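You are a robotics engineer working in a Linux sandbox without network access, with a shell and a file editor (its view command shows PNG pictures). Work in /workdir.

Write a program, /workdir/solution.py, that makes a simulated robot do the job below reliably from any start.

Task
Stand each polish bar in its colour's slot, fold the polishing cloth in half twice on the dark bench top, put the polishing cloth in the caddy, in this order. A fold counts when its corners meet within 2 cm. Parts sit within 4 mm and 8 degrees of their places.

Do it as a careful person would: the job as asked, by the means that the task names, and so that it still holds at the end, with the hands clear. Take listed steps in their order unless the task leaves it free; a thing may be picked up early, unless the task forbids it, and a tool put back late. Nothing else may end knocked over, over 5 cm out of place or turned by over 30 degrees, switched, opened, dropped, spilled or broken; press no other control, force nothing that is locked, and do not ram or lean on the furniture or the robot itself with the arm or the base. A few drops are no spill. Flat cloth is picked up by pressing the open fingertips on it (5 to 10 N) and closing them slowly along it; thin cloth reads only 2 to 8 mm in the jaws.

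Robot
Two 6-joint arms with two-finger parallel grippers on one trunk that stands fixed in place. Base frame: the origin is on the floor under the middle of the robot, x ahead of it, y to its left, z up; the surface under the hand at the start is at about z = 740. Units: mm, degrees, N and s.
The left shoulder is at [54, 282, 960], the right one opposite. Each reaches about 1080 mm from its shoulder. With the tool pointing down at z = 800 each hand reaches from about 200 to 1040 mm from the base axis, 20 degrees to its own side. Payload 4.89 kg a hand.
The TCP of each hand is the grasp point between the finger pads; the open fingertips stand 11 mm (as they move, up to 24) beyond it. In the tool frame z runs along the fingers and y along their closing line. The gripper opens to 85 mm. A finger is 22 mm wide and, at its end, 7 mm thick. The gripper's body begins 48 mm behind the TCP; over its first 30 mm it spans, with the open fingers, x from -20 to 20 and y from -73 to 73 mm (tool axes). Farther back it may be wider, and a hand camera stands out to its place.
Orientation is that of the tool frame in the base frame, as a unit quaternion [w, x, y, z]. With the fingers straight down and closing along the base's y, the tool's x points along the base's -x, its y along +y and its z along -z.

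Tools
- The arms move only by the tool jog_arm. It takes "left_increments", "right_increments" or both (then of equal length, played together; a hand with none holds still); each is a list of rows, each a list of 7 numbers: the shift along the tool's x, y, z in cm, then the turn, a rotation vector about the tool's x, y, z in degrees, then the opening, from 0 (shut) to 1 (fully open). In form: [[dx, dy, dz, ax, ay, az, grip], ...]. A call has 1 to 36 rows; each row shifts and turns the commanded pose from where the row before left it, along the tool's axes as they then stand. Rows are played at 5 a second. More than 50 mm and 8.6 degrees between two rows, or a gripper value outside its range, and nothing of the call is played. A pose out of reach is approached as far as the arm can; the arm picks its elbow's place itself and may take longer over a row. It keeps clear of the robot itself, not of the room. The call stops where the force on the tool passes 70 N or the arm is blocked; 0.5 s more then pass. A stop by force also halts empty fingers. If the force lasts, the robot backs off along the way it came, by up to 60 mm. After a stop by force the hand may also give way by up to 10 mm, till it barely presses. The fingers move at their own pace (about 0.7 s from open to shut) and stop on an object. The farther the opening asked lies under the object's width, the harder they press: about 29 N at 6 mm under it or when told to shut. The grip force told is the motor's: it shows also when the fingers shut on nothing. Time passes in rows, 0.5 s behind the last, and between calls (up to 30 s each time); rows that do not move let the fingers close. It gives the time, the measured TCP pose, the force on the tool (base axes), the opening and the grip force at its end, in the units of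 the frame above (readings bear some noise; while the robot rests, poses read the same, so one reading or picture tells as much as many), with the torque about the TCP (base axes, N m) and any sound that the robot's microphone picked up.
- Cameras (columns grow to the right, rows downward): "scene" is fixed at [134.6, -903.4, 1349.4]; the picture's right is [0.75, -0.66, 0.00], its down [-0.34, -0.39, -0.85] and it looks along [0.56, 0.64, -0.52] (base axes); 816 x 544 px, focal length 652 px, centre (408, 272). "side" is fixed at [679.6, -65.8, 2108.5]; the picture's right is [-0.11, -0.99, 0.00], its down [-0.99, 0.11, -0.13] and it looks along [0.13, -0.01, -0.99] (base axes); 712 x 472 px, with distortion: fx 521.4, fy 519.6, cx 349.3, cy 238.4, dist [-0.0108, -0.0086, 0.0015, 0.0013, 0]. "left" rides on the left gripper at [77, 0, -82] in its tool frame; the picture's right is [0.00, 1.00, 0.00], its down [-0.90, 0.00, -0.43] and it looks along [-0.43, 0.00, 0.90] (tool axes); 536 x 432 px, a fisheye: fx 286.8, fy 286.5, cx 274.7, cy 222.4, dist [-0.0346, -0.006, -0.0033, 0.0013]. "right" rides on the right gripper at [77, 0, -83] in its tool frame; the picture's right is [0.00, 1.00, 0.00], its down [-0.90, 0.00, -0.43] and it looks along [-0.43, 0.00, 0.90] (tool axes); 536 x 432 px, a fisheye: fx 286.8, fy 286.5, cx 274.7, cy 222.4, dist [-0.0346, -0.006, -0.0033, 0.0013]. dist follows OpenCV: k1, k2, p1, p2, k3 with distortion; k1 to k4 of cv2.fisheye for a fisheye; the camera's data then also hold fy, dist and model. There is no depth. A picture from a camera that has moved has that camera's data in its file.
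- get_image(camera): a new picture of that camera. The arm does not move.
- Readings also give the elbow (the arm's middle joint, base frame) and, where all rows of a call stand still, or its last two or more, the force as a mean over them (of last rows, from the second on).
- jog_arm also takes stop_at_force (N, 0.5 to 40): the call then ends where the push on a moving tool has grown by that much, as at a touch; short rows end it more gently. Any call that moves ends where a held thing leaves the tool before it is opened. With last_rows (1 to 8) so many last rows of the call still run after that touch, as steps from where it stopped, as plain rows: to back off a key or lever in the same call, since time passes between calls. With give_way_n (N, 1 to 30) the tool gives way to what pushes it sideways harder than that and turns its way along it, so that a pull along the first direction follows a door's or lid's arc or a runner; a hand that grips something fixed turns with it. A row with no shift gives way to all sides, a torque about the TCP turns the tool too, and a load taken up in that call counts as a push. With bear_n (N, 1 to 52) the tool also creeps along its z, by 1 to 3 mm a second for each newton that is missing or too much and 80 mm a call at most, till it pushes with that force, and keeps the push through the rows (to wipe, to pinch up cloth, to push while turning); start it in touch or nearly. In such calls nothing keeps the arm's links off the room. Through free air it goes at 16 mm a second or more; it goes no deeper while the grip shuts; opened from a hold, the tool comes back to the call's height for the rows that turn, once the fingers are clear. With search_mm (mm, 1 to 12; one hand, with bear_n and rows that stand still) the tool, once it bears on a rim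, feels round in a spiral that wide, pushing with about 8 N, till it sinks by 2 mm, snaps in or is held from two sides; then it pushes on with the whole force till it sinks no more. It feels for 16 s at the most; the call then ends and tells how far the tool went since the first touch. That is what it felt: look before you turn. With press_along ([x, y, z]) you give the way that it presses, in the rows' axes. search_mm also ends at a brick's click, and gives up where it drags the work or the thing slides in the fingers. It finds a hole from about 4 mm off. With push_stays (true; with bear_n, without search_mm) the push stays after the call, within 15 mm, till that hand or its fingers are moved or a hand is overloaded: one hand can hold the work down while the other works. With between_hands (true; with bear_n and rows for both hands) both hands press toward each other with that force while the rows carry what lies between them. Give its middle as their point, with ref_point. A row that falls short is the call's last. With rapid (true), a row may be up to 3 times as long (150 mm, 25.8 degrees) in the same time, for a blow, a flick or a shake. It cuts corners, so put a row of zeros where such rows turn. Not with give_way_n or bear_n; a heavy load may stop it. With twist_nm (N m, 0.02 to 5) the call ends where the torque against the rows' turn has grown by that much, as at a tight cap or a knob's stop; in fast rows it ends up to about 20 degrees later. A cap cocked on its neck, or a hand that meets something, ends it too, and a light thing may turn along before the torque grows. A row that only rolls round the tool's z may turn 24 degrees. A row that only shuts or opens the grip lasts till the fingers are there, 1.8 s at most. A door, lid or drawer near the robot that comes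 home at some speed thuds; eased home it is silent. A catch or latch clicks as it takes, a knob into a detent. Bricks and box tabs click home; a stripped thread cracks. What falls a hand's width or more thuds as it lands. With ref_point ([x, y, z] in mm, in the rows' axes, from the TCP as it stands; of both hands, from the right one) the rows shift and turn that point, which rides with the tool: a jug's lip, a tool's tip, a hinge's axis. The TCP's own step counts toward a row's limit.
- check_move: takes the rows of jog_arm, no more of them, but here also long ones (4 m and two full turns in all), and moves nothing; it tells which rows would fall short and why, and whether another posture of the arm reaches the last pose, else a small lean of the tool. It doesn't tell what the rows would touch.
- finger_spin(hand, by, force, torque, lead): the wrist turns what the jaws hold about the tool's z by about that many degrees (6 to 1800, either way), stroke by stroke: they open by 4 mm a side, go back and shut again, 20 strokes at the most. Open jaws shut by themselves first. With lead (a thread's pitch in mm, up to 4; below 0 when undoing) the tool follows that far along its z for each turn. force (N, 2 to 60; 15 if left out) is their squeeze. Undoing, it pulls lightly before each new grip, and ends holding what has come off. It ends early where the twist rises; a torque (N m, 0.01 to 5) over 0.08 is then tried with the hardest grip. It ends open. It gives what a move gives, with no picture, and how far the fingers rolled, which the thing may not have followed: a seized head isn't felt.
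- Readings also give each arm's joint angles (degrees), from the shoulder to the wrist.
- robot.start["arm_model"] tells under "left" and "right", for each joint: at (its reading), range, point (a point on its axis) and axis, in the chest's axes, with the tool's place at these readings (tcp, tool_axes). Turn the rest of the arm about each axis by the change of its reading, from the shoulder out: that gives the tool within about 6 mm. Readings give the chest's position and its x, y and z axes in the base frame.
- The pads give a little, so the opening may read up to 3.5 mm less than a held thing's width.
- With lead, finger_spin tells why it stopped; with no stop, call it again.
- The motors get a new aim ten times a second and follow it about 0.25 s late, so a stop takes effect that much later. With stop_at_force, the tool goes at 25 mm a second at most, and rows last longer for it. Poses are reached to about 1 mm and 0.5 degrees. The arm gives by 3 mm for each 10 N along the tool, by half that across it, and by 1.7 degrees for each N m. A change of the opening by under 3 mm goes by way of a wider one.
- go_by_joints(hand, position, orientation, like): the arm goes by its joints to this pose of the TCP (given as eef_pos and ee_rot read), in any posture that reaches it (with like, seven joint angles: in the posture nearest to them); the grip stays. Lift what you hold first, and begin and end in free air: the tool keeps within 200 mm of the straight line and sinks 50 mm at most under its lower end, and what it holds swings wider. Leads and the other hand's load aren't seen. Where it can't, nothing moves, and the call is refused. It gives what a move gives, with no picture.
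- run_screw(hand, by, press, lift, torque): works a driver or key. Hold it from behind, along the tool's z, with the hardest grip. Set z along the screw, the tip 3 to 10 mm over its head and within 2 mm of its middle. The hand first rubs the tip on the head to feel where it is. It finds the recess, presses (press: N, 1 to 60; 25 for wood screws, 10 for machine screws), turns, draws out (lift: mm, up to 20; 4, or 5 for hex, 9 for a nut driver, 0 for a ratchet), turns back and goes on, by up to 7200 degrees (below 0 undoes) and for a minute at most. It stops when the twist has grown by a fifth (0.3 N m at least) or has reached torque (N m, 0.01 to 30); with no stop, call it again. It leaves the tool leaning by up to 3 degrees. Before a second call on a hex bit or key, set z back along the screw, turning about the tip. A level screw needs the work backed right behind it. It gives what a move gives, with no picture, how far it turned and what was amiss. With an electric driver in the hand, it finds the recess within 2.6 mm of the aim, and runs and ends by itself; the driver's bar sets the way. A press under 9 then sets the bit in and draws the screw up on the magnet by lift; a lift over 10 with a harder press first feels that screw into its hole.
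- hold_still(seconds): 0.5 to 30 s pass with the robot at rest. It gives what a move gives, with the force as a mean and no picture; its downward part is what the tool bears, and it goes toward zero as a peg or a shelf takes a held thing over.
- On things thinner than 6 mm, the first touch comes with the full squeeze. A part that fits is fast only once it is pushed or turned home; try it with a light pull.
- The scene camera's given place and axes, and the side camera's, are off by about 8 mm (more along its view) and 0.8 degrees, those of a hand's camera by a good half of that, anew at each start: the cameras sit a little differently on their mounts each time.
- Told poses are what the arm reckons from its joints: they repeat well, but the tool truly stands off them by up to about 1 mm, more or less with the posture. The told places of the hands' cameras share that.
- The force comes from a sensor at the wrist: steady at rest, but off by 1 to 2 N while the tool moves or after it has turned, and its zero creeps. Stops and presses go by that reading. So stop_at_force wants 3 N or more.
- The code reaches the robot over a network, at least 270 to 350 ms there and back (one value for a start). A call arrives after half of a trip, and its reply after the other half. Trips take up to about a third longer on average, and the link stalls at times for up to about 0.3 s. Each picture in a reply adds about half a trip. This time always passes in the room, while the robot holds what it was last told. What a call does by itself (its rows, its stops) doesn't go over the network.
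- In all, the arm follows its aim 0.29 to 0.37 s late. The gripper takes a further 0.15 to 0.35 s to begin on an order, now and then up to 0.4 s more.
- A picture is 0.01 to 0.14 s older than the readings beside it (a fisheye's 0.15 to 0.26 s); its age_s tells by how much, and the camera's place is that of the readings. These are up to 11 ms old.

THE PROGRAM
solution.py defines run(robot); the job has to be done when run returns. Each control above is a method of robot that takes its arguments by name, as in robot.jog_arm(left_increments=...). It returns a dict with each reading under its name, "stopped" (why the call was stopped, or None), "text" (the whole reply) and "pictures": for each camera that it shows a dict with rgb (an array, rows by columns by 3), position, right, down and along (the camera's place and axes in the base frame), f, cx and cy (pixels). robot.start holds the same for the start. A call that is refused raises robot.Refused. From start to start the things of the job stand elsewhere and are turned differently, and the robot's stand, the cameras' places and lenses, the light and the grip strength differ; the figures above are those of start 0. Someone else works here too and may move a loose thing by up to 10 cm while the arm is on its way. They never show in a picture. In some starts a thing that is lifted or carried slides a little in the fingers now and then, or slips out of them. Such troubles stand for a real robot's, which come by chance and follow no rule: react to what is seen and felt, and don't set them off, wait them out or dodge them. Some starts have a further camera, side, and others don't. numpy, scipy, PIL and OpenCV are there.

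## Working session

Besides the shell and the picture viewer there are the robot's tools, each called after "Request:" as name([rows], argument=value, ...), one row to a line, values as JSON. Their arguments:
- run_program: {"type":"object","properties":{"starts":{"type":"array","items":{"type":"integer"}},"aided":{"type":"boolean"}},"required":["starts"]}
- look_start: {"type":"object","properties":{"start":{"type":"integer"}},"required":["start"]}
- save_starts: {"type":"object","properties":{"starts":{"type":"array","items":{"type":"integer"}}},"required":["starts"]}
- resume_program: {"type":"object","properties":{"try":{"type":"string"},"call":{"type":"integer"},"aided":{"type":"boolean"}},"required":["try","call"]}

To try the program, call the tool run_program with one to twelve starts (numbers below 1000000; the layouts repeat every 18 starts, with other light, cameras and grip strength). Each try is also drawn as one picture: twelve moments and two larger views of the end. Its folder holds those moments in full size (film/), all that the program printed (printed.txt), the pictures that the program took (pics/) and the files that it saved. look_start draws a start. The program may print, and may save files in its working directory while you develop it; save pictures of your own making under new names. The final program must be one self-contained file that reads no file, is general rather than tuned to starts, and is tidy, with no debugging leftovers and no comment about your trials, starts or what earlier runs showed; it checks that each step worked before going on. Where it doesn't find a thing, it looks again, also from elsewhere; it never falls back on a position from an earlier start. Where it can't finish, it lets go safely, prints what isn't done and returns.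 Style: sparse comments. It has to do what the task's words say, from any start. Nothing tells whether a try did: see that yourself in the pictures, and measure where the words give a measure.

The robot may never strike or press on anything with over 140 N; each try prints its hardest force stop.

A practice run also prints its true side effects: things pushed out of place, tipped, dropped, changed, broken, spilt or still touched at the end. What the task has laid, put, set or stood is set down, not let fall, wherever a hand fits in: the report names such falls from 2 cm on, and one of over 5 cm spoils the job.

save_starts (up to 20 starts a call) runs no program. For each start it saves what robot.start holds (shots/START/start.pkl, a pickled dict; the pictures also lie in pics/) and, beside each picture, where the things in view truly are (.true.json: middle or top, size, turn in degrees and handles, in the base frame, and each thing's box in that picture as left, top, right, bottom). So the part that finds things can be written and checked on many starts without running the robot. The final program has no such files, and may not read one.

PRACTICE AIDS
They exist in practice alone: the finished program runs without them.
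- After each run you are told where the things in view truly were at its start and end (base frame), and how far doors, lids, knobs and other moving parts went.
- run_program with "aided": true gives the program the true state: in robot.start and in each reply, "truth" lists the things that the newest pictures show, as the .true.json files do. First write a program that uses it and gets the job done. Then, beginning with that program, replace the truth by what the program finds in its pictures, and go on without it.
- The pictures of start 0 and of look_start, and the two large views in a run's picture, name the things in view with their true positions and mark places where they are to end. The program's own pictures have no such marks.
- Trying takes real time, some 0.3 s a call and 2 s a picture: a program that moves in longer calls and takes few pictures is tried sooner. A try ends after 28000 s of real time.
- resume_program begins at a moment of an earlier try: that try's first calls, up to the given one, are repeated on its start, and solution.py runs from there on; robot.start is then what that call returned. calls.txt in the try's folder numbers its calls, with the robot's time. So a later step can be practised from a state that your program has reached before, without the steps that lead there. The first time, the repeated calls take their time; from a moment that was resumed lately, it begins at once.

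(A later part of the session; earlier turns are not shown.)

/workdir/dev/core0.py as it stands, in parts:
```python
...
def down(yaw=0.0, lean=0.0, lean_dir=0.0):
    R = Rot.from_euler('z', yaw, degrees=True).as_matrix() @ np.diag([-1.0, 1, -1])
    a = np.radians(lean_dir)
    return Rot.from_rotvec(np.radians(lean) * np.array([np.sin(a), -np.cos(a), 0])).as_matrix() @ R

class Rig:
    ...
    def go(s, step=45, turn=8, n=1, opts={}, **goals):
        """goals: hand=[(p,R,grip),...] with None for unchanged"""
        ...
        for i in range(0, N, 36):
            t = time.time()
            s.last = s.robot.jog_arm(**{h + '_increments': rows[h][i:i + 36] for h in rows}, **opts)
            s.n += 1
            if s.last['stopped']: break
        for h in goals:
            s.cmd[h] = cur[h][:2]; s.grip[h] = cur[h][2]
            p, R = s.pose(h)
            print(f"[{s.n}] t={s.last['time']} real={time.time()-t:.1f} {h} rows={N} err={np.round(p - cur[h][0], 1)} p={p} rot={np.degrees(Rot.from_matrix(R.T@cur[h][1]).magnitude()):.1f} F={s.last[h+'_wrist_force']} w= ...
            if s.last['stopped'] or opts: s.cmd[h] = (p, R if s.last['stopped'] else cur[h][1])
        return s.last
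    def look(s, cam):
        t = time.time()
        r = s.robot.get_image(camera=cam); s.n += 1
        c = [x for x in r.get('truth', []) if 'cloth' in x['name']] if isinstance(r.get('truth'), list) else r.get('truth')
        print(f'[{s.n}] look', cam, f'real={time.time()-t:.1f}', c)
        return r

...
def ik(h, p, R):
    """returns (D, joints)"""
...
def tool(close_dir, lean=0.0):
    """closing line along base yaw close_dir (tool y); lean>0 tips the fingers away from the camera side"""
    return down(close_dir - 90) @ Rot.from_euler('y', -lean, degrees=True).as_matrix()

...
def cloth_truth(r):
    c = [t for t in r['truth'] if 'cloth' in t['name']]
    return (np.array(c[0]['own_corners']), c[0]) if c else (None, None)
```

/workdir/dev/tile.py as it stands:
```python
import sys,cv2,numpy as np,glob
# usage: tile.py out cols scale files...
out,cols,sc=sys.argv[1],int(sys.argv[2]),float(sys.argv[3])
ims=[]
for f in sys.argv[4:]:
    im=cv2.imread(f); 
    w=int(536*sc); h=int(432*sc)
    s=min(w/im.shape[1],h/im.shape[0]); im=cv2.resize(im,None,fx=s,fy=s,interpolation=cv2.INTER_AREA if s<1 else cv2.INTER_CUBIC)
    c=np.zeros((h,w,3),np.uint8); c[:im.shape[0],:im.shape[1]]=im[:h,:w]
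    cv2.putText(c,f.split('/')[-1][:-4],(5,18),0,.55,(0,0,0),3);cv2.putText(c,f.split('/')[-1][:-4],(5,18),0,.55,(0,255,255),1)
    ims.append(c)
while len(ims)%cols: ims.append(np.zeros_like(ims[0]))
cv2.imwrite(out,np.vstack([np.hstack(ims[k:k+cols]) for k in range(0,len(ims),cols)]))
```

```bash
cd /workdir; ls runs; cat runs/*4_start1/printed.txt | cut -c1-400; ls -l --time-style=full-iso runs/*/calls.txt runs/*/solution.py
```

```text
003_start1
004_start1
004_start19
[1] t=3.0 real=2.2 left rows=10 err=[-0.6 -0.3  0. ] p=[849.4 279.7 950. ] rot=0.2 F=[0.2, -0.2, 0.0] w=85.3 gf=0.2 stop=None pics=[]
[1] t=3.0 real=2.2 right rows=10 err=[ 0.2 -0.5  0.4] p=[ 600.2 -150.5 1000.4] rot=0.2 F=[2.0, -2.5, -1.3] w=85.3 gf=0.0 stop=None pics=[]
ik (790, array([  3.7,  76.1,  29.4, 122.6, 108.5,  45.9]))
[2] t=5.4 real=1.7 left rows=7 err=[-0.2 -1.1  0.5] p=[1007.7  300.8  837.9] rot=0.3 F=[2.1, 1.0, 1.4] w=34.3 gf=0.2 stop=None pics=[]
[3] t=7.0 real=1.8 left rows=3 err=[ 0.  -0.5  0.9] p=[1007.9  301.4  776.3] rot=0.2 F=[2.2, 0.4, 1.8] w=34.3 gf=0.0 stop=None pics=[]
[4] t=8.6 real=2.6 left rows=3 err=[-0.1 -0.6  1.5] p=[1007.8  301.3  766.4] rot=0.3 F=[1.5, 0.8, 4.1] w=34.3 gf=0.1 stop=None pics=[]
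[5] t=16.8 real=20.0 left rows=5 err=[-0.4 -1.1  1.7] p=[1007.5  300.8  767.1] rot=0.2 F=[1.7, 1.0, 5.4] w=2.0 gf=39.5 stop=None pics=[]
[6] look left real=3.1 [{'name': 'polishing cloth', 'centre': [922.0, 259.0, 758.0], 'corners': [[870.0, 167.0, 748.0], [1020.0, 211.0, 764.0], [1022.0, 325.0, 749.0], [871.0, 360.0, 741.0]], 'top_z': 798.0, 'own_corners': [[871.0, 360.0, 741.0], [904.0, 277.0, 741.0], [869.0, 204.0, 751.0], [1022.0, 325.0, 749.0]], 'lies_open': 0.25}]
[7] t=19.2 real=11.5 left rows=5 err=[-0.3 -0.9  0.1] p=[977.6 271.  867.5] rot=0.1 F=[1.7, 0.8, 1.1] w=2.0 gf=38.9 stop=None pics=[]
[8] look left real=3.4 [{'name': 'polishing cloth', 'centre': [920.0, 257.0, 764.0], 'corners': [[871.0, 165.0, 753.0], [1013.0, 188.0, 776.0], [986.0, 298.0, 836.0], [871.0, 360.0, 741.0]], 'top_z': 845.0, 'own_corners': [[871.0, 360.0, 741.0], [904.0, 277.0, 741.0], [875.0, 204.0, 760.0], [986.0, 298.0, 836.0]], 'lies_open': 0.22}]
[9] t=23.9 real=17.5 left rows=16 err=[-0.9 -0.6  0.1] p=[ 739.1  249.4 1220.1] rot=0.2 F=[0.8, 0.1, -0.4] w=0.7 gf=34.4 stop=None pics=[]
[10] look left real=3.3 [{'name': 'polishing cloth', 'centre': [720.0, 252.0, 1000.0], 'corners': [[771.0, 202.0, 949.0], [801.0, 262.0, 941.0], [700.0, 336.0, 898.0], [642.0, 258.0, 849.0]], 'top_z': 1201.0, 'own_corners': [[757.0, 263.0, 898.0], [683.0, 228.0, 801.0], [730.0, 206.0, 949.0], [744.0, 269.0, 1177.0]], 'lies_open': 0.13}]
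[11] look right real=2.6 [{'name': 'polishing cloth', 'centre': [716.0, 248.0, 1000.0], 'corners': [[738.0, 184.0, 949.0], [798.0, 233.0, 935.0], [717.0, 335.0, 896.0], [640.0, 273.0, 850.0]], 'top_z': 1201.0, 'own_corners': [[751.0, 244.0, 897.0], [668.0, 230.0, 802.0], [705.0, 209.0, 951.0], [744.0, 268.0, 1176.0]], 'lies_open': 0.13}]
[12] look scene real=2.2 [{'name': 'polishing cloth', 'centre': [719.0, 253.0, 999.0], 'corners': [[717.0, 178.0, 950.0], [780.0, 199.0, 939.0], [762.0, 330.0, 899.0], [661.0, 305.0, 840.0]], 'top_z': 1201.0, 'own_corners': [[748.0, 234.0, 898.0], [668.0, 262.0, 801.0], [694.0, 212.0, 951.0], [745.0, 267.0, 1176.0]], 'lies_open': 0.13}]
[13] t=27.7 real=8.3 left rows=12 err=[-0.7 -0.6  0.5] p=[ 739.3  249.4 1220.5] rot=51.1 F=[0.2, -0.7, -0.5] w=0.0 gf=23.3 stop=stopped in row 7 (left hand): the held thing left the tool; the commanded pose is now the measured one pics=[]
[14] look right real=2.0 [{'name': 'polishing cloth', 'centre': [728.0, 252.0, 757.0], 'corners': [[728.0, 146.0, 746.0], [813.0, 141.0, 741.0], [754.0, 351.0, 741.0], [657.0, 331.0, 741.0]], 'top_z': 795.0, 'own_corners': [[741.0, 258.0, 741.0], [669.0, 272.0, 748.0], [704.0, 207.0, 741.0], [813.0, 141.0, 741.0]], 'lies_open': 0.21}]
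[15] look scene real=1.4 [{'name': 'polishing cloth', 'centre': [728.0, 252.0, 757.0], 'corners': [[728.0, 146.0, 746.0], [813.0, 141.0, 741.0], [754.0, 351.0, 741.0], [657.0, 331.0, 741.0]], 'top_z': 795.0, 'own_corners': [[741.0, 258.0, 741.0], [669.0, 272.0, 748.0], [704.0, 207.0, 741.0], [813.0, 141.0, 741.0]], 'lies_open': 0.21}]
-rw-r--r-- 1 agent agent  328 1970-01-01 00:00:00.000000000 +0000 runs/003_start1/calls.txt
-rw-r--r-- 1 agent agent 4300 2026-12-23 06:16:58.775622315 +0000 runs/003_start1/solution.py
-rw-r--r-- 1 agent agent  271 1970-01-01 00:00:00.000000000 +0000 runs/004_start1/calls.txt
-rw-r--r-- 1 agent agent 5371 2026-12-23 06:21:58.394792879 +0000 runs/004_start1/solution.py
-rw-r--r-- 1 agent agent  271 1970-01-01 00:00:00.000000000 +0000 runs/004_start19/calls.txt
-rw-r--r-- 1 agent agent 5371 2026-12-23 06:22:01.319204865 +0000 runs/004_start19/solution.py
```

```bash
cd /workdir; ls runs/004_start1/pics | grep png; head -8 runs/004_start19/printed.txt | cut -c1-200; python3 dev/tile.py dev/t.png 3 1.1 $(ls runs/004_start1/pics/*.png | grep -v 000_ | head -5) $(ls runs/004_start19/pics/*left.png | grep -v 000_ | head -1)
```

```text
000_left.png
000_right.png
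000_scene.png
000_side.png
008_left.png
010_left.png
013_left.png
014_right.png
015_scene.png
017_right.png
018_scene.png
[1] t=2.9 real=2.1 left rows=10 err=[0.3 0.3 0.6] p=[850.3 280.3 950.6] rot=0.2 F=[-0.3, -0.9, 0.6] w=85.1 gf=0.1 stop=None pics=[]
[1] t=2.9 real=2.1 right rows=10 err=[-0.9  0.1  0. ] p=[ 599.1 -149.9 1000. ] rot=0.3 F=[6.2, -4.3, 0.6] w=85.1 gf=0.1 stop=None pics=[]
ik (790, array([  3.7,  76.1,  29.4, 122.6, 108.5,  45.9]))
[2] t=5.2 real=1.6 left rows=7 err=[-0.2 -0.2  1.2] p=[1007.7  301.7  838.6] rot=0.2 F=[-0.6, 2.6, -0.5] w=33.9 gf=0.0 stop=None pics=[]
[3] t=6.8 real=2.2 left rows=3 err=[0.5 0.  0.9] p=[1008.4  301.9  776.3] rot=0.2 F=[-0.7, 2.9, -0.6] w=33.9 gf=0.2 stop=None pics=[]
[4] t=8.3 real=2.4 left rows=3 err=[0.5 0.  2.1] p=[1008.4  301.9  767. ] rot=0.3 F=[-0.9, 3.3, 1.6] w=33.9 gf=0.1 stop=None pics=[]
[5] t=16.5 real=19.9 left rows=5 err=[ 0.2 -0.2  2.4] p=[1008.1  301.7  767.8] rot=0.2 F=[-0.8, 3.3, 2.3] w=0.0 gf=25.2 stop=None pics=[]
[6] look left real=3.3 [{'name': 'polishing cloth', 'centre': [922.0, 260.0, 758.0], 'corners': [[870.0, 167.0, 748.0], [1007.0, 198.0, 759.0], [1018.0, 330.0, 741.0], [871.0, 360.0, 741.0]], 'top_z':
```

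View /workdir/dev/t.png

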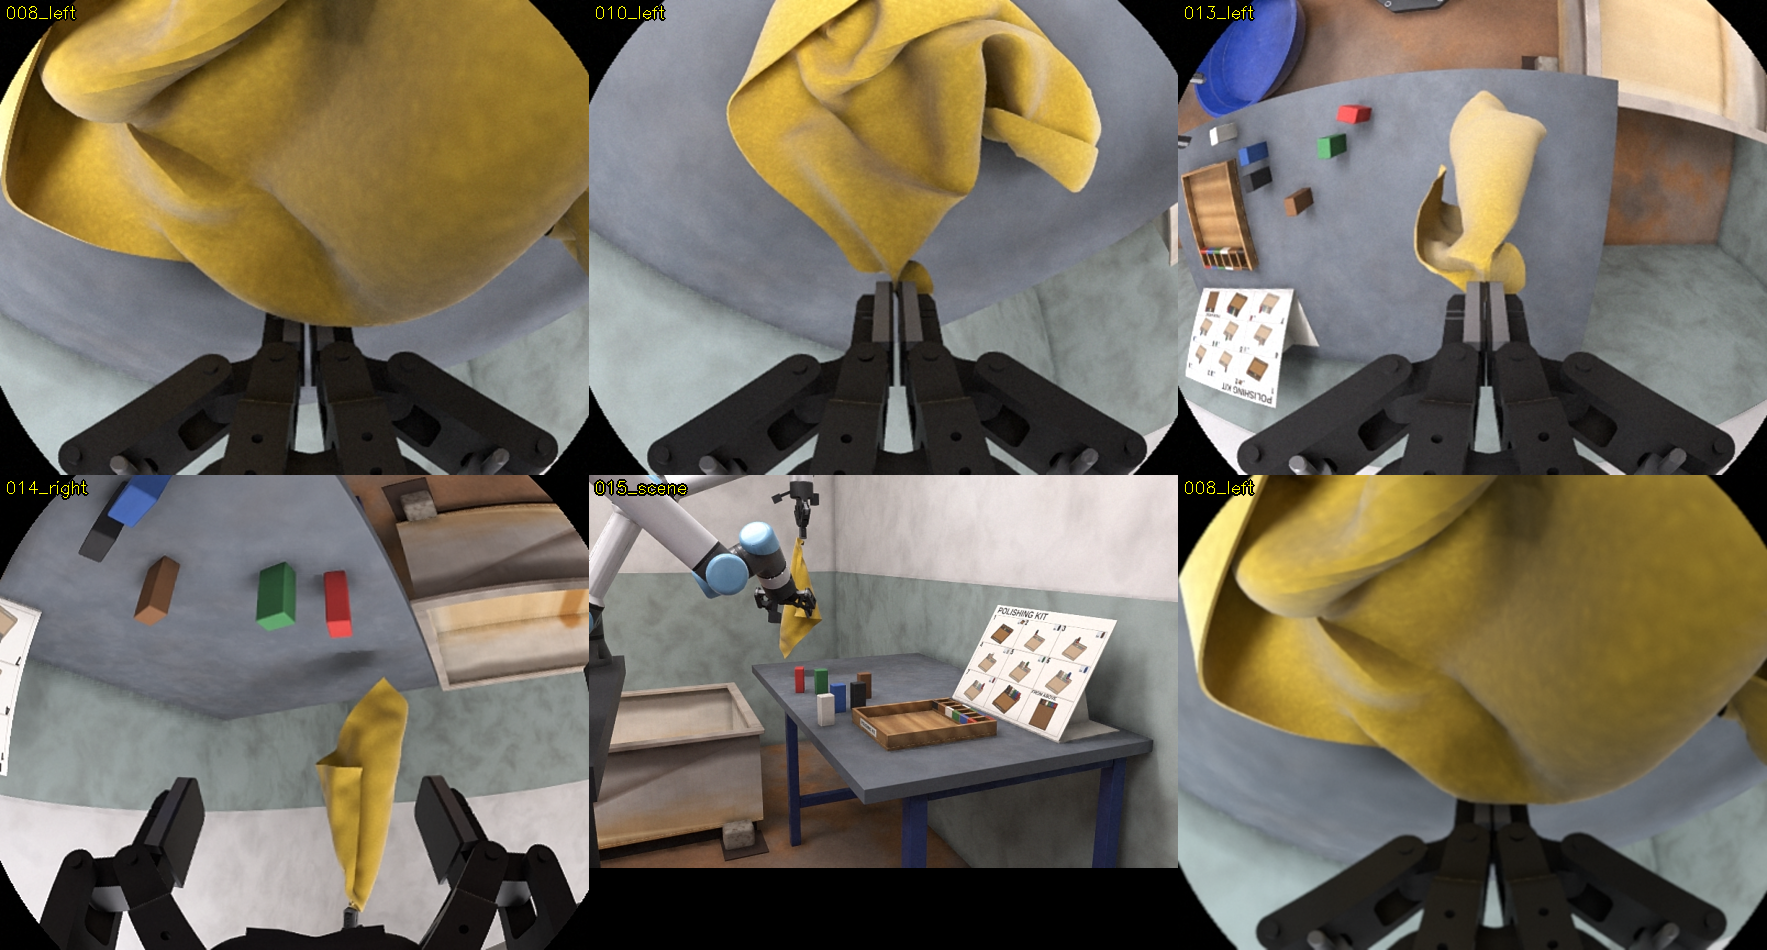

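```bash
cd /workdir; cat >> dev/core0.py <<'E'

import os, builtins
_log = open('log.txt', 'a')
def print(*a):
    builtins.print(*a, file=_log, flush=True)
START = int(''.join(ch for ch in os.getcwd().split('start')[-1].split('_')[0] if ch.isdigit()) or 0)
E
python3 - <<'E'
s=open('/workdir/dev/core0.py').read()
s=s.replace("c = [x for x in r.get('truth', []) if 'cloth' in x['name']] if isinstance(r.get('truth'), list) else r.get('truth')","c = [(np.array(x['own_corners']).astype(int).tolist(), x['lies_open'], x['top_z']) for x in r.get('truth', []) if 'cloth' in x['name']]")
s=s.replace(" pics={list(s.last.get('pictures') or [])}","")
open('/workdir/dev/core0.py','w').write(s)
E
cat > dev/e3.py <<'E'
def pinch(g, h, xy, R, w=34, press=2.5, n=3, bear=None):
    c = np.array([xy[0], xy[1], 741.0])
    p = c - 24 * R[:, 2] + 11 * R[:, 0] * (np.sign(R[2, 0]) if abs(R[2, 0]) > .05 else 0)
    ext = np.interp(w, [0, 20, 42, 60, 85], [0, .4, 2.4, 5.5, 13])
    print('ik', ik(h, p, R))
    g.go(**{h: [(p + [0, 0, 70], R, w / 85)]})
    g.go(**{h: [(p + [0, 0, 8], R, w / 85)]}, step=25)
    g.go(**{h: [(p + [0, 0, -press - ext], R, w / 85)]}, step=5)
    if bear:
        g.go(**{h: [(None, R, 0)]}, n=n, opts=dict(bear_n=bear))
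    else:
        ws = np.linspace(w, 0, n + 1)[1:]
        g.go(**{h: [(p + [0, 0, -press - np.interp(x, [0, 20, 42, 60, 85], [0, .4, 2.4, 5.5, 13])], R, x / 85) for x in ws]})
    return p

def run(robot):
    g = Rig(robot)
    k, _ = cloth_truth(robot.start)
    v = START // 18
    cd, lean, w, d, press, bear = [(45, 30, 40, 38, 4, None), (45, 30, 40, 38, 4, 8), (135, 25, 50, 42, 4, None), (45, 30, 26, 30, 4, None), (45, 30, 60, 18, 4, None), (90, 20, 40, 35, 4, None)][v]
    g.go(left=[((850, 280, 950), down(0), 1)], right=[((600, -100, 1050), tool(170, 50), 1)])
    R = tool(cd, lean)
    p = pinch(g, 'left', k[3][:2] - (d * np.array([.707, .707]) if v < 5 else [18, 33]), R, w, press, bear=bear)
    g.go(left=[(p + [-30, -30, 100], R, 0)], step=25)
    g.look('left')
    if g.last['left_gripper_width'] < .3: return
    g.go(left=[((800, 250, 1050), down(0), 0), ((740, 250, 1220), down(0), 0)], step=30)
    g.look('left')
    g.go(left=[((740, 250, 1220), down(-90), 0), ((740, 250, 1220), down(0), 0)], turn=8)
    g.look('right')
E
cat dev/core0.py dev/e3.py > solution.py
```

```text
(no output)
```

Request:
run_program(starts=[1,19,37,55,73,91], aided=true)

```text
start 1: the program ran to its end; ended at 34 s after 11 calls; force stops 0; side effects: kit cloth is still touched; picture: runs/005_start1/film.png
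truly, at the start (base frame, mm): black polish bar middle [759.0, -210.0, 777.0], turned -84.0 degrees; brown polish bar middle [816.0, -107.0, 777.0], turned -88.0 degrees; white polish bar middle [642.0, -305.0, 777.0], turned -85.0 degrees; green polish bar middle [715.0, -13.0, 777.0], turned 87.0 degrees; blue polish bar middle [703.0, -211.0, 777.0], turned -86.0 degrees; red polish bar middle [662.0, 36.0, 777.0], turned -18.0 degrees; polishing cloth middle [922.0, 259.0, 758.0], its own corners [[871.0, 360.0, 741.0], [904.0, 277.0, 741.0], [869.0, 205.0, 751.0], [1028.0, 322.0, 741.0]], 27% lying open; dark bench top top [945.0, -90.0, 740.0], turned -90.0 degrees; caddy top [821.0, -420.0, 748.0], turned -90.0 degrees; caddy middle [844.0, -420.0, 758.0], turned -90.0 degrees
truly, at the end (base frame, mm): black polish bar middle [759.0, -210.0, 777.0], turned -84.0 degrees; brown polish bar middle [816.0, -107.0, 777.0], turned -88.0 degrees; white polish bar middle [642.0, -305.0, 777.0], turned -85.0 degrees; green polish bar middle [715.0, -13.0, 777.0], turned 87.0 degrees; blue polish bar middle [703.0, -211.0, 777.0], turned -86.0 degrees; red polish bar middle [662.0, 36.0, 777.0], turned -18.0 degrees; polishing cloth middle [715.0, 246.0, 1041.0], its own corners [[701.0, 314.0, 964.0], [711.0, 166.0, 861.0], [758.0, 259.0, 952.0], [722.0, 264.0, 1180.0]], 14% lying open; dark bench top top [945.0, -90.0, 740.0], turned -90.0 degrees; caddy top [821.0, -420.0, 748.0], turned -90.0 degrees

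start 19: the program ran to its end; ended at 29 s after 11 calls; force stops 0; side effects: kit cloth is still touched; picture: runs/005_start19/film.png
truly, at the start (base frame, mm): black polish bar middle [759.0, -210.0, 777.0], turned -84.0 degrees; brown polish bar middle [816.0, -107.0, 777.0], turned -88.0 degrees; white polish bar middle [642.0, -305.0, 777.0], turned -85.0 degrees; green polish bar middle [715.0, -13.0, 777.0], turned 87.0 degrees; blue polish bar middle [703.0, -211.0, 777.0], turned -86.0 degrees; red polish bar middle [662.0, 36.0, 777.0], turned -18.0 degrees; polishing cloth middle [922.0, 259.0, 758.0], its own corners [[871.0, 360.0, 741.0], [904.0, 277.0, 741.0], [869.0, 205.0, 751.0], [1028.0, 322.0, 741.0]], 27% lying open; dark bench top top [945.0, -90.0, 740.0], turned -90.0 degrees; caddy top [821.0, -420.0, 748.0], turned -90.0 degrees; caddy middle [844.0, -420.0, 758.0], turned -90.0 degrees
truly, at the end (base frame, mm): black polish bar middle [759.0, -210.0, 777.0], turned -84.0 degrees; brown polish bar middle [816.0, -107.0, 777.0], turned -88.0 degrees; white polish bar middle [642.0, -305.0, 777.0], turned -85.0 degrees; green polish bar middle [715.0, -13.0, 777.0], turned 87.0 degrees; blue polish bar middle [703.0, -211.0, 777.0], turned -86.0 degrees; red polish bar middle [662.0, 36.0, 777.0], turned -18.0 degrees; polishing cloth middle [715.0, 246.0, 1033.0], its own corners [[702.0, 315.0, 955.0], [713.0, 166.0, 860.0], [759.0, 258.0, 943.0], [725.0, 261.0, 1169.0]], 14% lying open; dark bench top top [945.0, -90.0, 740.0], turned -90.0 degrees; caddy top [821.0, -420.0, 748.0], turned -90.0 degrees

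start 37: the program ran to its end; ended at 30 s after 11 calls; force stops 0; side effects: kit cloth is still touched; picture: runs/005_start37/film.png
truly, at the start (base frame, mm): black polish bar middle [759.0, -210.0, 777.0], turned -84.0 degrees; brown polish bar middle [816.0, -107.0, 777.0], turned -88.0 degrees; white polish bar middle [642.0, -305.0, 777.0], turned -85.0 degrees; green polish bar middle [715.0, -13.0, 777.0], turned 87.0 degrees; blue polish bar middle [703.0, -211.0, 777.0], turned -86.0 degrees; red polish bar middle [662.0, 36.0, 777.0], turned -18.0 degrees; polishing cloth middle [922.0, 259.0, 758.0], its own corners [[871.0, 360.0, 741.0], [904.0, 277.0, 741.0], [869.0, 205.0, 751.0], [1028.0, 322.0, 741.0]], 27% lying open; dark bench top top [945.0, -90.0, 740.0], turned -90.0 degrees; caddy top [821.0, -420.0, 748.0], turned -90.0 degrees; caddy middle [844.0, -420.0, 758.0], turned -90.0 degrees
truly, at the end (base frame, mm): black polish bar middle [759.0, -210.0, 777.0], turned -84.0 degrees; brown polish bar middle [816.0, -107.0, 777.0], turned -88.0 degrees; white polish bar middle [642.0, -305.0, 777.0], turned -85.0 degrees; green polish bar middle [715.0, -13.0, 777.0], turned 87.0 degrees; blue polish bar middle [703.0, -211.0, 777.0], turned -86.0 degrees; red polish bar middle [662.0, 36.0, 777.0], turned -18.0 degrees; polishing cloth middle [717.0, 251.0, 1027.0], its own corners [[770.0, 226.0, 935.0], [667.0, 261.0, 829.0], [745.0, 268.0, 960.0], [764.0, 244.0, 1188.0]], 14% lying open; dark bench top top [945.0, -90.0, 740.0], turned -90.0 degrees; caddy top [821.0, -420.0, 748.0], turned -90.0 degrees

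start 55: the program ran to its end; ended at 34 s after 11 calls; force stops 0; side effects: kit cloth is still touched; picture: runs/005_start55/film.png
truly, at the start (base frame, mm): black polish bar middle [759.0, -211.0, 777.0], turned -84.0 degrees; brown polish bar middle [816.0, -107.0, 777.0], turned -88.0 degrees; white polish bar middle [642.0, -305.0, 777.0], turned -85.0 degrees; green polish bar middle [715.0, -13.0, 777.0], turned 87.0 degrees; blue polish bar middle [703.0, -211.0, 777.0], turned -86.0 degrees; red polish bar middle [662.0, 36.0, 777.0], turned -18.0 degrees; polishing cloth middle [922.0, 259.0, 758.0], its own corners [[871.0, 359.0, 741.0], [904.0, 277.0, 741.0], [869.0, 205.0, 751.0], [1028.0, 322.0, 741.0]], 27% lying open; dark bench top top [945.0, -90.0, 740.0], turned -90.0 degrees; caddy top [821.0, -420.0, 748.0], turned -90.0 degrees; caddy middle [844.0, -420.0, 758.0], turned -90.0 degrees
truly, at the end (base frame, mm): black polish bar middle [759.0, -211.0, 777.0], turned -84.0 degrees; brown polish bar middle [816.0, -107.0, 777.0], turned -88.0 degrees; white polish bar middle [642.0, -305.0, 777.0], turned -85.0 degrees; green polish bar middle [715.0, -13.0, 777.0], turned 87.0 degrees; blue polish bar middle [703.0, -211.0, 777.0], turned -86.0 degrees; red polish bar middle [662.0, 36.0, 777.0], turned -18.0 degrees; polishing cloth middle [717.0, 249.0, 1003.0], its own corners [[656.0, 263.0, 924.0], [743.0, 250.0, 807.0], [751.0, 230.0, 932.0], [717.0, 263.0, 1187.0]], 13% lying open; dark bench top top [945.0, -90.0, 740.0], turned -90.0 degrees; caddy top [821.0, -420.0, 748.0], turned -90.0 degrees

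start 73: the program ran to its end; ended at 25 s after 11 calls; force stops 0; side effects: kit cloth is still touched; picture: runs/005_start73/film.png
truly, at the start (base frame, mm): black polish bar middle [759.0, -211.0, 777.0], turned -84.0 degrees; brown polish bar middle [816.0, -107.0, 777.0], turned -88.0 degrees; white polish bar middle [642.0, -305.0, 777.0], turned -85.0 degrees; green polish bar middle [715.0, -13.0, 777.0], turned 87.0 degrees; blue polish bar middle [703.0, -211.0, 777.0], turned -86.0 degrees; red polish bar middle [662.0, 36.0, 777.0], turned -18.0 degrees; polishing cloth middle [922.0, 259.0, 758.0], its own corners [[871.0, 359.0, 741.0], [904.0, 277.0, 741.0], [869.0, 205.0, 751.0], [1028.0, 322.0, 741.0]], 27% lying open; dark bench top top [945.0, -90.0, 740.0], turned -90.0 degrees; caddy top [821.0, -420.0, 748.0], turned -90.0 degrees; caddy middle [844.0, -420.0, 758.0], turned -90.0 degrees
truly, at the end (base frame, mm): black polish bar middle [759.0, -211.0, 777.0], turned -84.0 degrees; brown polish bar middle [816.0, -107.0, 777.0], turned -88.0 degrees; white polish bar middle [642.0, -305.0, 777.0], turned -85.0 degrees; green polish bar middle [715.0, -13.0, 777.0], turned 87.0 degrees; blue polish bar middle [703.0, -211.0, 777.0], turned -86.0 degrees; red polish bar middle [662.0, 36.0, 777.0], turned -18.0 degrees; polishing cloth middle [717.0, 245.0, 1008.0], its own corners [[725.0, 317.0, 937.0], [708.0, 170.0, 817.0], [763.0, 257.0, 932.0], [729.0, 251.0, 1194.0]], 14% lying open; dark bench top top [945.0, -90.0, 740.0], turned -90.0 degrees; caddy top [821.0, -420.0, 748.0], turned -90.0 degrees

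start 91: the program ran to its end; ended at 30 s after 11 calls; force stops 0; side effects: kit cloth is still touched; picture: runs/005_start91/film.png
truly, at the start (base frame, mm): black polish bar middle [759.0, -211.0, 777.0], turned -84.0 degrees; brown polish bar middle [816.0, -107.0, 777.0], turned -88.0 degrees; white polish bar middle [642.0, -305.0, 777.0], turned -85.0 degrees; green polish bar middle [715.0, -13.0, 777.0], turned 87.0 degrees; blue polish bar middle [703.0, -211.0, 777.0], turned -86.0 degrees; red polish bar middle [662.0, 36.0, 777.0], turned -18.0 degrees; polishing cloth middle [922.0, 259.0, 758.0], its own corners [[871.0, 359.0, 741.0], [904.0, 277.0, 741.0], [869.0, 205.0, 751.0], [1028.0, 322.0, 741.0]], 27% lying open; dark bench top top [945.0, -90.0, 740.0], turned -90.0 degrees; caddy top [821.0, -420.0, 748.0], turned -90.0 degrees; caddy middle [844.0, -420.0, 758.0], turned -90.0 degrees
truly, at the end (base frame, mm): black polish bar middle [759.0, -211.0, 777.0], turned -84.0 degrees; brown polish bar middle [816.0, -107.0, 777.0], turned -88.0 degrees; white polish bar middle [642.0, -305.0, 777.0], turned -85.0 degrees; green polish bar middle [715.0, -13.0, 777.0], turned 87.0 degrees; blue polish bar middle [703.0, -211.0, 777.0], turned -86.0 degrees; red polish bar middle [662.0, 36.0, 777.0], turned -18.0 degrees; polishing cloth middle [729.0, 243.0, 1023.0], its own corners [[711.0, 204.0, 919.0], [687.0, 260.0, 830.0], [766.0, 218.0, 967.0], [765.0, 270.0, 1175.0]], 13% lying open; dark bench top top [945.0, -90.0, 740.0], turned -90.0 degrees; caddy top [821.0, -420.0, 748.0], turned -90.0 degrees
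```

```bash
cd /workdir; for s in 1 19 37 55 73 91; do echo == $s; stat -c %y runs/005_start$s/solution.py; tail -n +6 runs/005_start$s/log.txt | cut -c1-170 | sed 's/err=\[[^]]*\] //'; done; python3 dev/tile.py dev/t.png 3 1 $(for s in 1 19 37 55 73 91; do ls runs/005_start$s/pics/*left.png | grep -v 000_ | head -1; done)
```

```text
== 1
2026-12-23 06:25:36.847199795 +0000
[4] t=9.0 real=4.2 left rows=3 p=[999.4 296.9 765.8] rot=0.3 F=[-0.6, -0.2, 7.6] w=40.8 gf=0.7 stop=None
[5] t=20.2 real=32.5 left rows=3 p=[999.6 296.9 767.4] rot=0.4 F=[1.5, -0.2, 5.7] w=3.1 gf=10.0 stop=None
[6] t=22.2 real=6.6 left rows=5 p=[968.8 267.1 867.3] rot=0.2 F=[1.1, 0.3, -0.1] w=3.1 gf=10.5 stop=None
[7] look left real=2.7 [([[870, 356, 741], [903, 277, 741], [876, 194, 762], [983, 275, 826]], 0.22, 858.0)]
[8] t=27.0 real=12.7 left rows=16 p=[ 739.1  249.8 1220.3] rot=0.3 F=[0.3, 0.3, -0.6] w=3.1 gf=10.7 stop=None
[9] look left real=2.9 [([[711, 320, 969], [704, 176, 861], [762, 262, 952], [722, 264, 1180]], 0.13, 1219.0)]
[10] t=33.3 real=15.9 left rows=24 p=[ 739.7  250.  1219.7] rot=0.5 F=[0.0, 0.2, -0.4] w=3.1 gf=10.9 stop=None
[11] look right real=2.9 [([[695, 312, 963], [716, 162, 862], [757, 260, 952], [722, 264, 1180]], 0.14, 1218.0)]
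== 19
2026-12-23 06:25:37.576037385 +0000
[4] t=8.7 real=4.2 left rows=3 p=[999.2 297.  766. ] rot=0.3 F=[-1.4, -1.3, 5.9] w=40.0 gf=1.1 stop=None
[5] t=15.8 real=21.6 left rows=3 p=[999.9 296.8 767.5] rot=0.4 F=[-0.1, -2.2, 10.0] w=3.5 gf=6.6 stop=None
[6] t=17.8 real=7.8 left rows=5 p=[969.2 266.3 859.1] rot=0.2 F=[0.2, -1.6, -2.6] w=3.2 gf=6.1 stop=None
[7] look left real=2.6 [([[870, 356, 741], [903, 277, 741], [875, 201, 760], [983, 274, 818]], 0.22, 849.0)]
[8] t=22.4 real=13.0 left rows=16 p=[ 739.5  250.1 1211.5] rot=0.3 F=[0.0, -0.5, -0.5] w=3.5 gf=6.5 stop=None
[9] look left real=2.9 [([[702, 313, 957], [703, 158, 864], [756, 251, 943], [724, 263, 1170]], 0.15, 1211.0)]
[10] t=28.6 real=14.6 left rows=24 p=[ 739.8  250.1 1211.9] rot=0.3 F=[-0.7, -0.4, 0.2] w=3.5 gf=6.1 stop=None
[11] look right real=2.9 [([[699, 314, 955], [717, 164, 861], [759, 260, 943], [725, 261, 1169]], 0.14, 1211.0)]
== 37
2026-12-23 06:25:38.608573038 +0000
[4] t=9.3 real=4.4 left rows=4 p=[999.1 291.2 764.1] rot=0.2 F=[-2.2, 0.2, 7.9] w=50.8 gf=1.5 stop=None
[5] t=15.8 real=18.0 left rows=3 p=[998.9 291.  766.5] rot=0.2 F=[-1.5, -0.5, 5.4] w=2.3 gf=4.7 stop=None
[6] t=17.9 real=7.5 left rows=5 p=[968.8 261.9 866. ] rot=0.1 F=[0.2, -0.9, -0.1] w=2.3 gf=5.5 stop=None
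[7] look left real=2.6 [([[871, 360, 741], [904, 277, 742], [872, 176, 761], [997, 288, 849]], 0.21, 866.0)]
[8] t=22.7 real=12.1 left rows=16 p=[ 740.6  249.3 1219. ] rot=0.2 F=[0.3, -0.2, -0.4] w=2.3 gf=4.6 stop=None
[9] look left real=2.9 [([[764, 239, 963], [676, 262, 860], [726, 262, 975], [756, 240, 1198]], 0.14, 1221.0)]
[10] t=29.1 real=16.2 left rows=24 p=[ 741.   249.5 1218.9] rot=0.3 F=[-0.5, 0.2, -0.3] w=2.3 gf=4.7 stop=None
[11] look right real=3.0 [([[769, 226, 935], [668, 260, 829], [743, 273, 961], [764, 244, 1188]], 0.14, 1209.0)]
== 55
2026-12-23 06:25:40.880101052 +0000
[4] t=8.6 real=4.2 left rows=3 p=[1004.9  302.   765.5] rot=0.1 F=[2.9, -0.9, 2.3] w=26.0 gf=1.1 stop=None
[5] t=20.2 real=29.7 left rows=3 p=[1005.   301.9  765.8] rot=0.5 F=[3.1, -0.9, 0.8] w=2.0 gf=16.6 stop=None
[6] t=22.1 real=6.2 left rows=5 p=[975.  272.3 867.6] rot=0.2 F=[4.2, -0.9, -3.4] w=2.0 gf=17.2 stop=None
[7] look left real=2.7 [([[871, 359, 741], [904, 277, 741], [875, 207, 757], [984, 283, 830]], 0.22, 851.0)]
[8] t=26.7 real=14.0 left rows=16 p=[ 738.5  249.9 1220.7] rot=0.3 F=[-0.4, 0.6, -0.5] w=2.0 gf=17.3 stop=None
[9] look left real=2.9 [([[638, 266, 930], [726, 258, 807], [737, 216, 934], [716, 262, 1186]], 0.13, 1211.0)]
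[10] t=32.9 real=15.2 left rows=24 p=[ 739.   249.7 1220.6] rot=0.3 F=[0.1, 0.5, -0.5] w=2.0 gf=17.0 stop=None
[11] look right real=3.4 [([[658, 257, 923], [743, 251, 807], [753, 233, 931], [717, 263, 1187]], 0.13, 1210.0)]
== 73
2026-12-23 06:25:36.595304592 +0000
[4] t=8.9 real=4.0 left rows=4 p=[1013.1  312.1  764.3] rot=0.3 F=[-1.4, 0.7, 9.8] w=61.2 gf=2.3 stop=None
[5] t=11.5 real=8.5 left rows=3 p=[1013.6  311.6  769.2] rot=0.2 F=[-2.0, 0.1, 8.0] w=2.4 gf=37.7 stop=None
[6] t=13.5 real=7.5 left rows=5 p=[983.  281.7 867. ] rot=0.1 F=[0.6, 0.8, 0.6] w=2.4 gf=37.9 stop=None
[7] look left real=2.4 [([[871, 355, 741], [903, 277, 741], [876, 197, 765], [986, 279, 839]], 0.23, 848.0)]
[8] t=18.0 real=13.9 left rows=16 p=[ 738.7  249.7 1220.3] rot=0.3 F=[0.0, 0.1, -0.5] w=2.4 gf=38.5 stop=None
[9] look left real=2.7 [([[744, 317, 939], [693, 188, 814], [773, 259, 933], [729, 251, 1194]], 0.13, 1214.0)]
[10] t=24.2 real=15.3 left rows=24 p=[ 739.2  249.9 1220.1] rot=0.1 F=[0.0, -0.1, -0.4] w=2.0 gf=37.7 stop=None
[11] look right real=3.0 [([[699, 317, 935], [731, 163, 818], [758, 258, 931], [729, 251, 1194]], 0.14, 1215.0)]
== 91
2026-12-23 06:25:37.425453259 +0000
[4] t=8.5 real=3.8 left rows=3 p=[1011.9  288.2  766.1] rot=0.2 F=[-2.9, -0.2, 11.4] w=39.9 gf=0.4 stop=None
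[5] t=15.9 real=20.9 left rows=3 p=[1012.5  287.1  767.6] rot=0.4 F=[-3.1, -1.7, 9.6] w=4.6 gf=5.1 stop=None
[6] t=17.9 real=7.3 left rows=5 p=[982.2 258.9 866.9] rot=0.3 F=[-1.0, -0.4, 1.6] w=1.9 gf=33.9 stop=None
[7] look left real=2.5 [([[871, 359, 741], [904, 277, 741], [871, 193, 760], [1019, 278, 832]], 0.23, 855.0)]
[8] t=22.6 real=13.8 left rows=16 p=[ 739.5  249.8 1219.5] rot=0.3 F=[-0.4, -0.3, -0.4] w=1.9 gf=34.5 stop=None
[9] look left real=3.1 [([[718, 196, 920], [678, 245, 831], [767, 238, 962], [763, 272, 1176]], 0.13, 1207.0)]
[10] t=29.0 real=17.0 left rows=24 p=[ 739.8  249.9 1219.5] rot=0.4 F=[-0.4, -0.1, -0.1] w=1.5 gf=33.4 stop=None
[11] look right real=2.9 [([[714, 205, 918], [685, 253, 830], [771, 222, 967], [765, 270, 1175]], 0.13, 1206.0)]
```

View /workdir/dev/t.png

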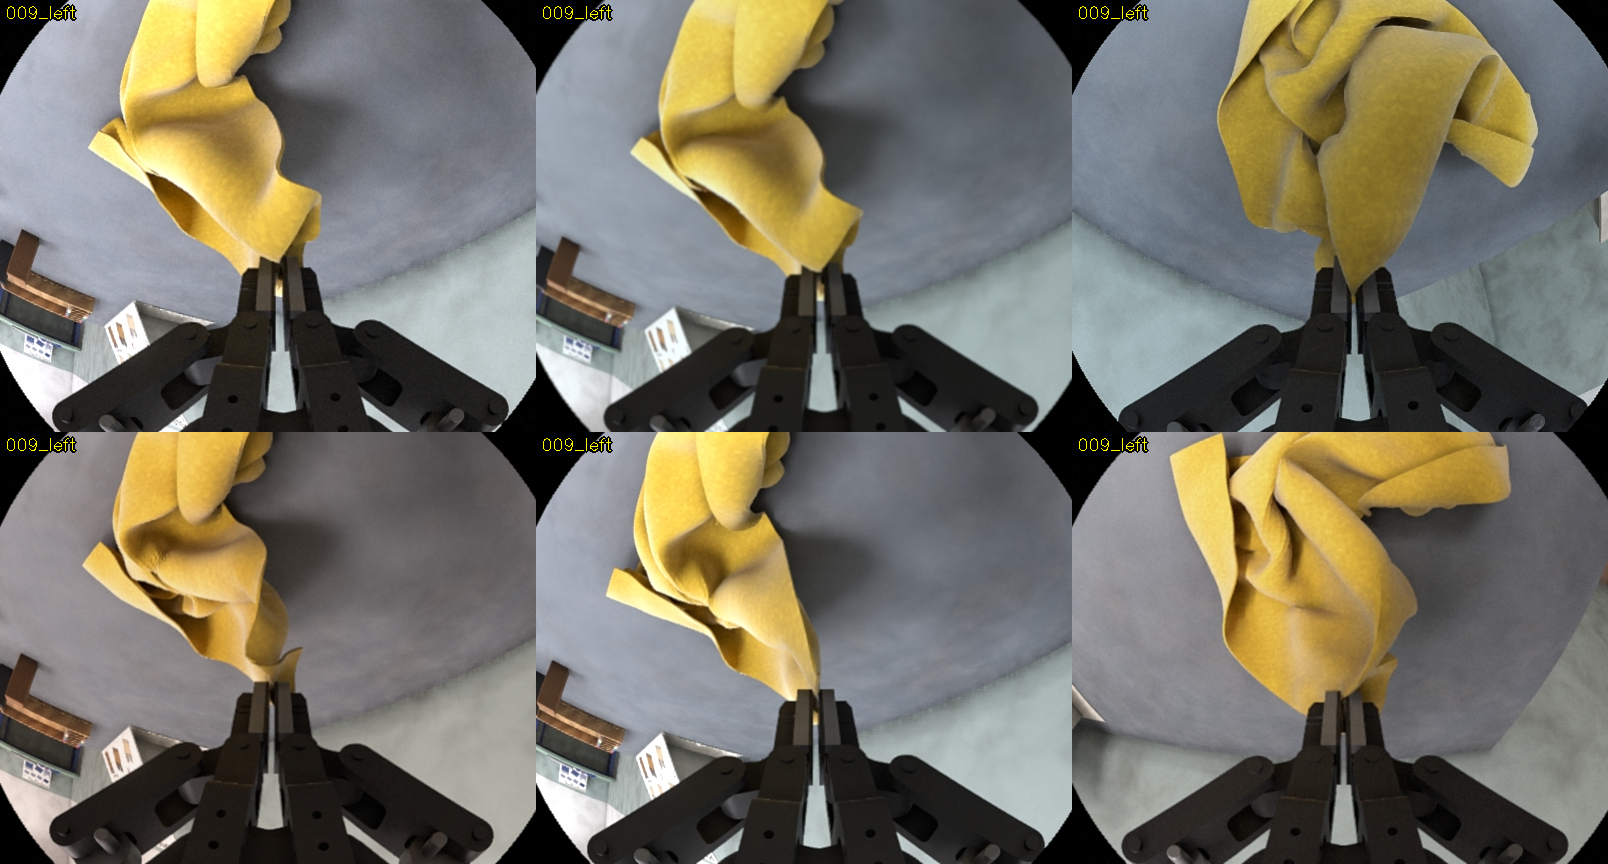

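```bash
cd /workdir; cat > dev/e4.py <<'E'
import pickle
def run(robot):
    g = Rig(robot)
    out = []
    views = [((720, 470, 1050), 0, 0), ((720, 170, 1050), 0, 0), ((800, 230, 930), 75, 0), ((800, 330, 930), -75, 0), ((760, 300, 900), 0, 30), ((740, 300, 1000), 0, -15)]
    for (x, y, z), yaw, lean in views:
        g.go(left=[((x, y, z), tool(90 + yaw, lean), 1)], right=[((x, y - 620, z), tool(90 + yaw, lean), 1)])
        for h in ('left', 'right'):
            r = g.look(h); out.append((h, r))
    t = {x['name']: x for h, r in out for x in r['truth'] if 'centre' in x}
    c = np.array(t['caddy']['centre']); sg = -np.sign(t['caddy']['yaw'])
    for dx, dy, z, lean in ((-10, 0, 880, 20), (0, 60, 850, 20)):
        g.go(right=[((c[0] + sg * 109 + dx, c[1] + dy, z), tool(90, lean), 1)])
        out.append(('right', g.look('right')))
    g.go(right=[((750, -300, 950), down(0), 1)], left=[((750, 300, 950), down(0), 1)])
    for name in ('black', 'brown', 'white'):
        b = np.array(t[name + ' polish bar']['centre']); h = 'right' if b[1] < 0 else 'left'
        g.go(**{h: [((b[0], b[1], 900), tool(90, 15), 1)]})
        out.append((h, g.look(h)))
        g.go(**{h: [((750, 300 if h == 'left' else -300, 950), down(0), 1)]})
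    pickle.dump(out, open('data.pkl', 'wb'))
E
cat dev/core0.py dev/e4.py > solution.py
```

```text
(no output)
```

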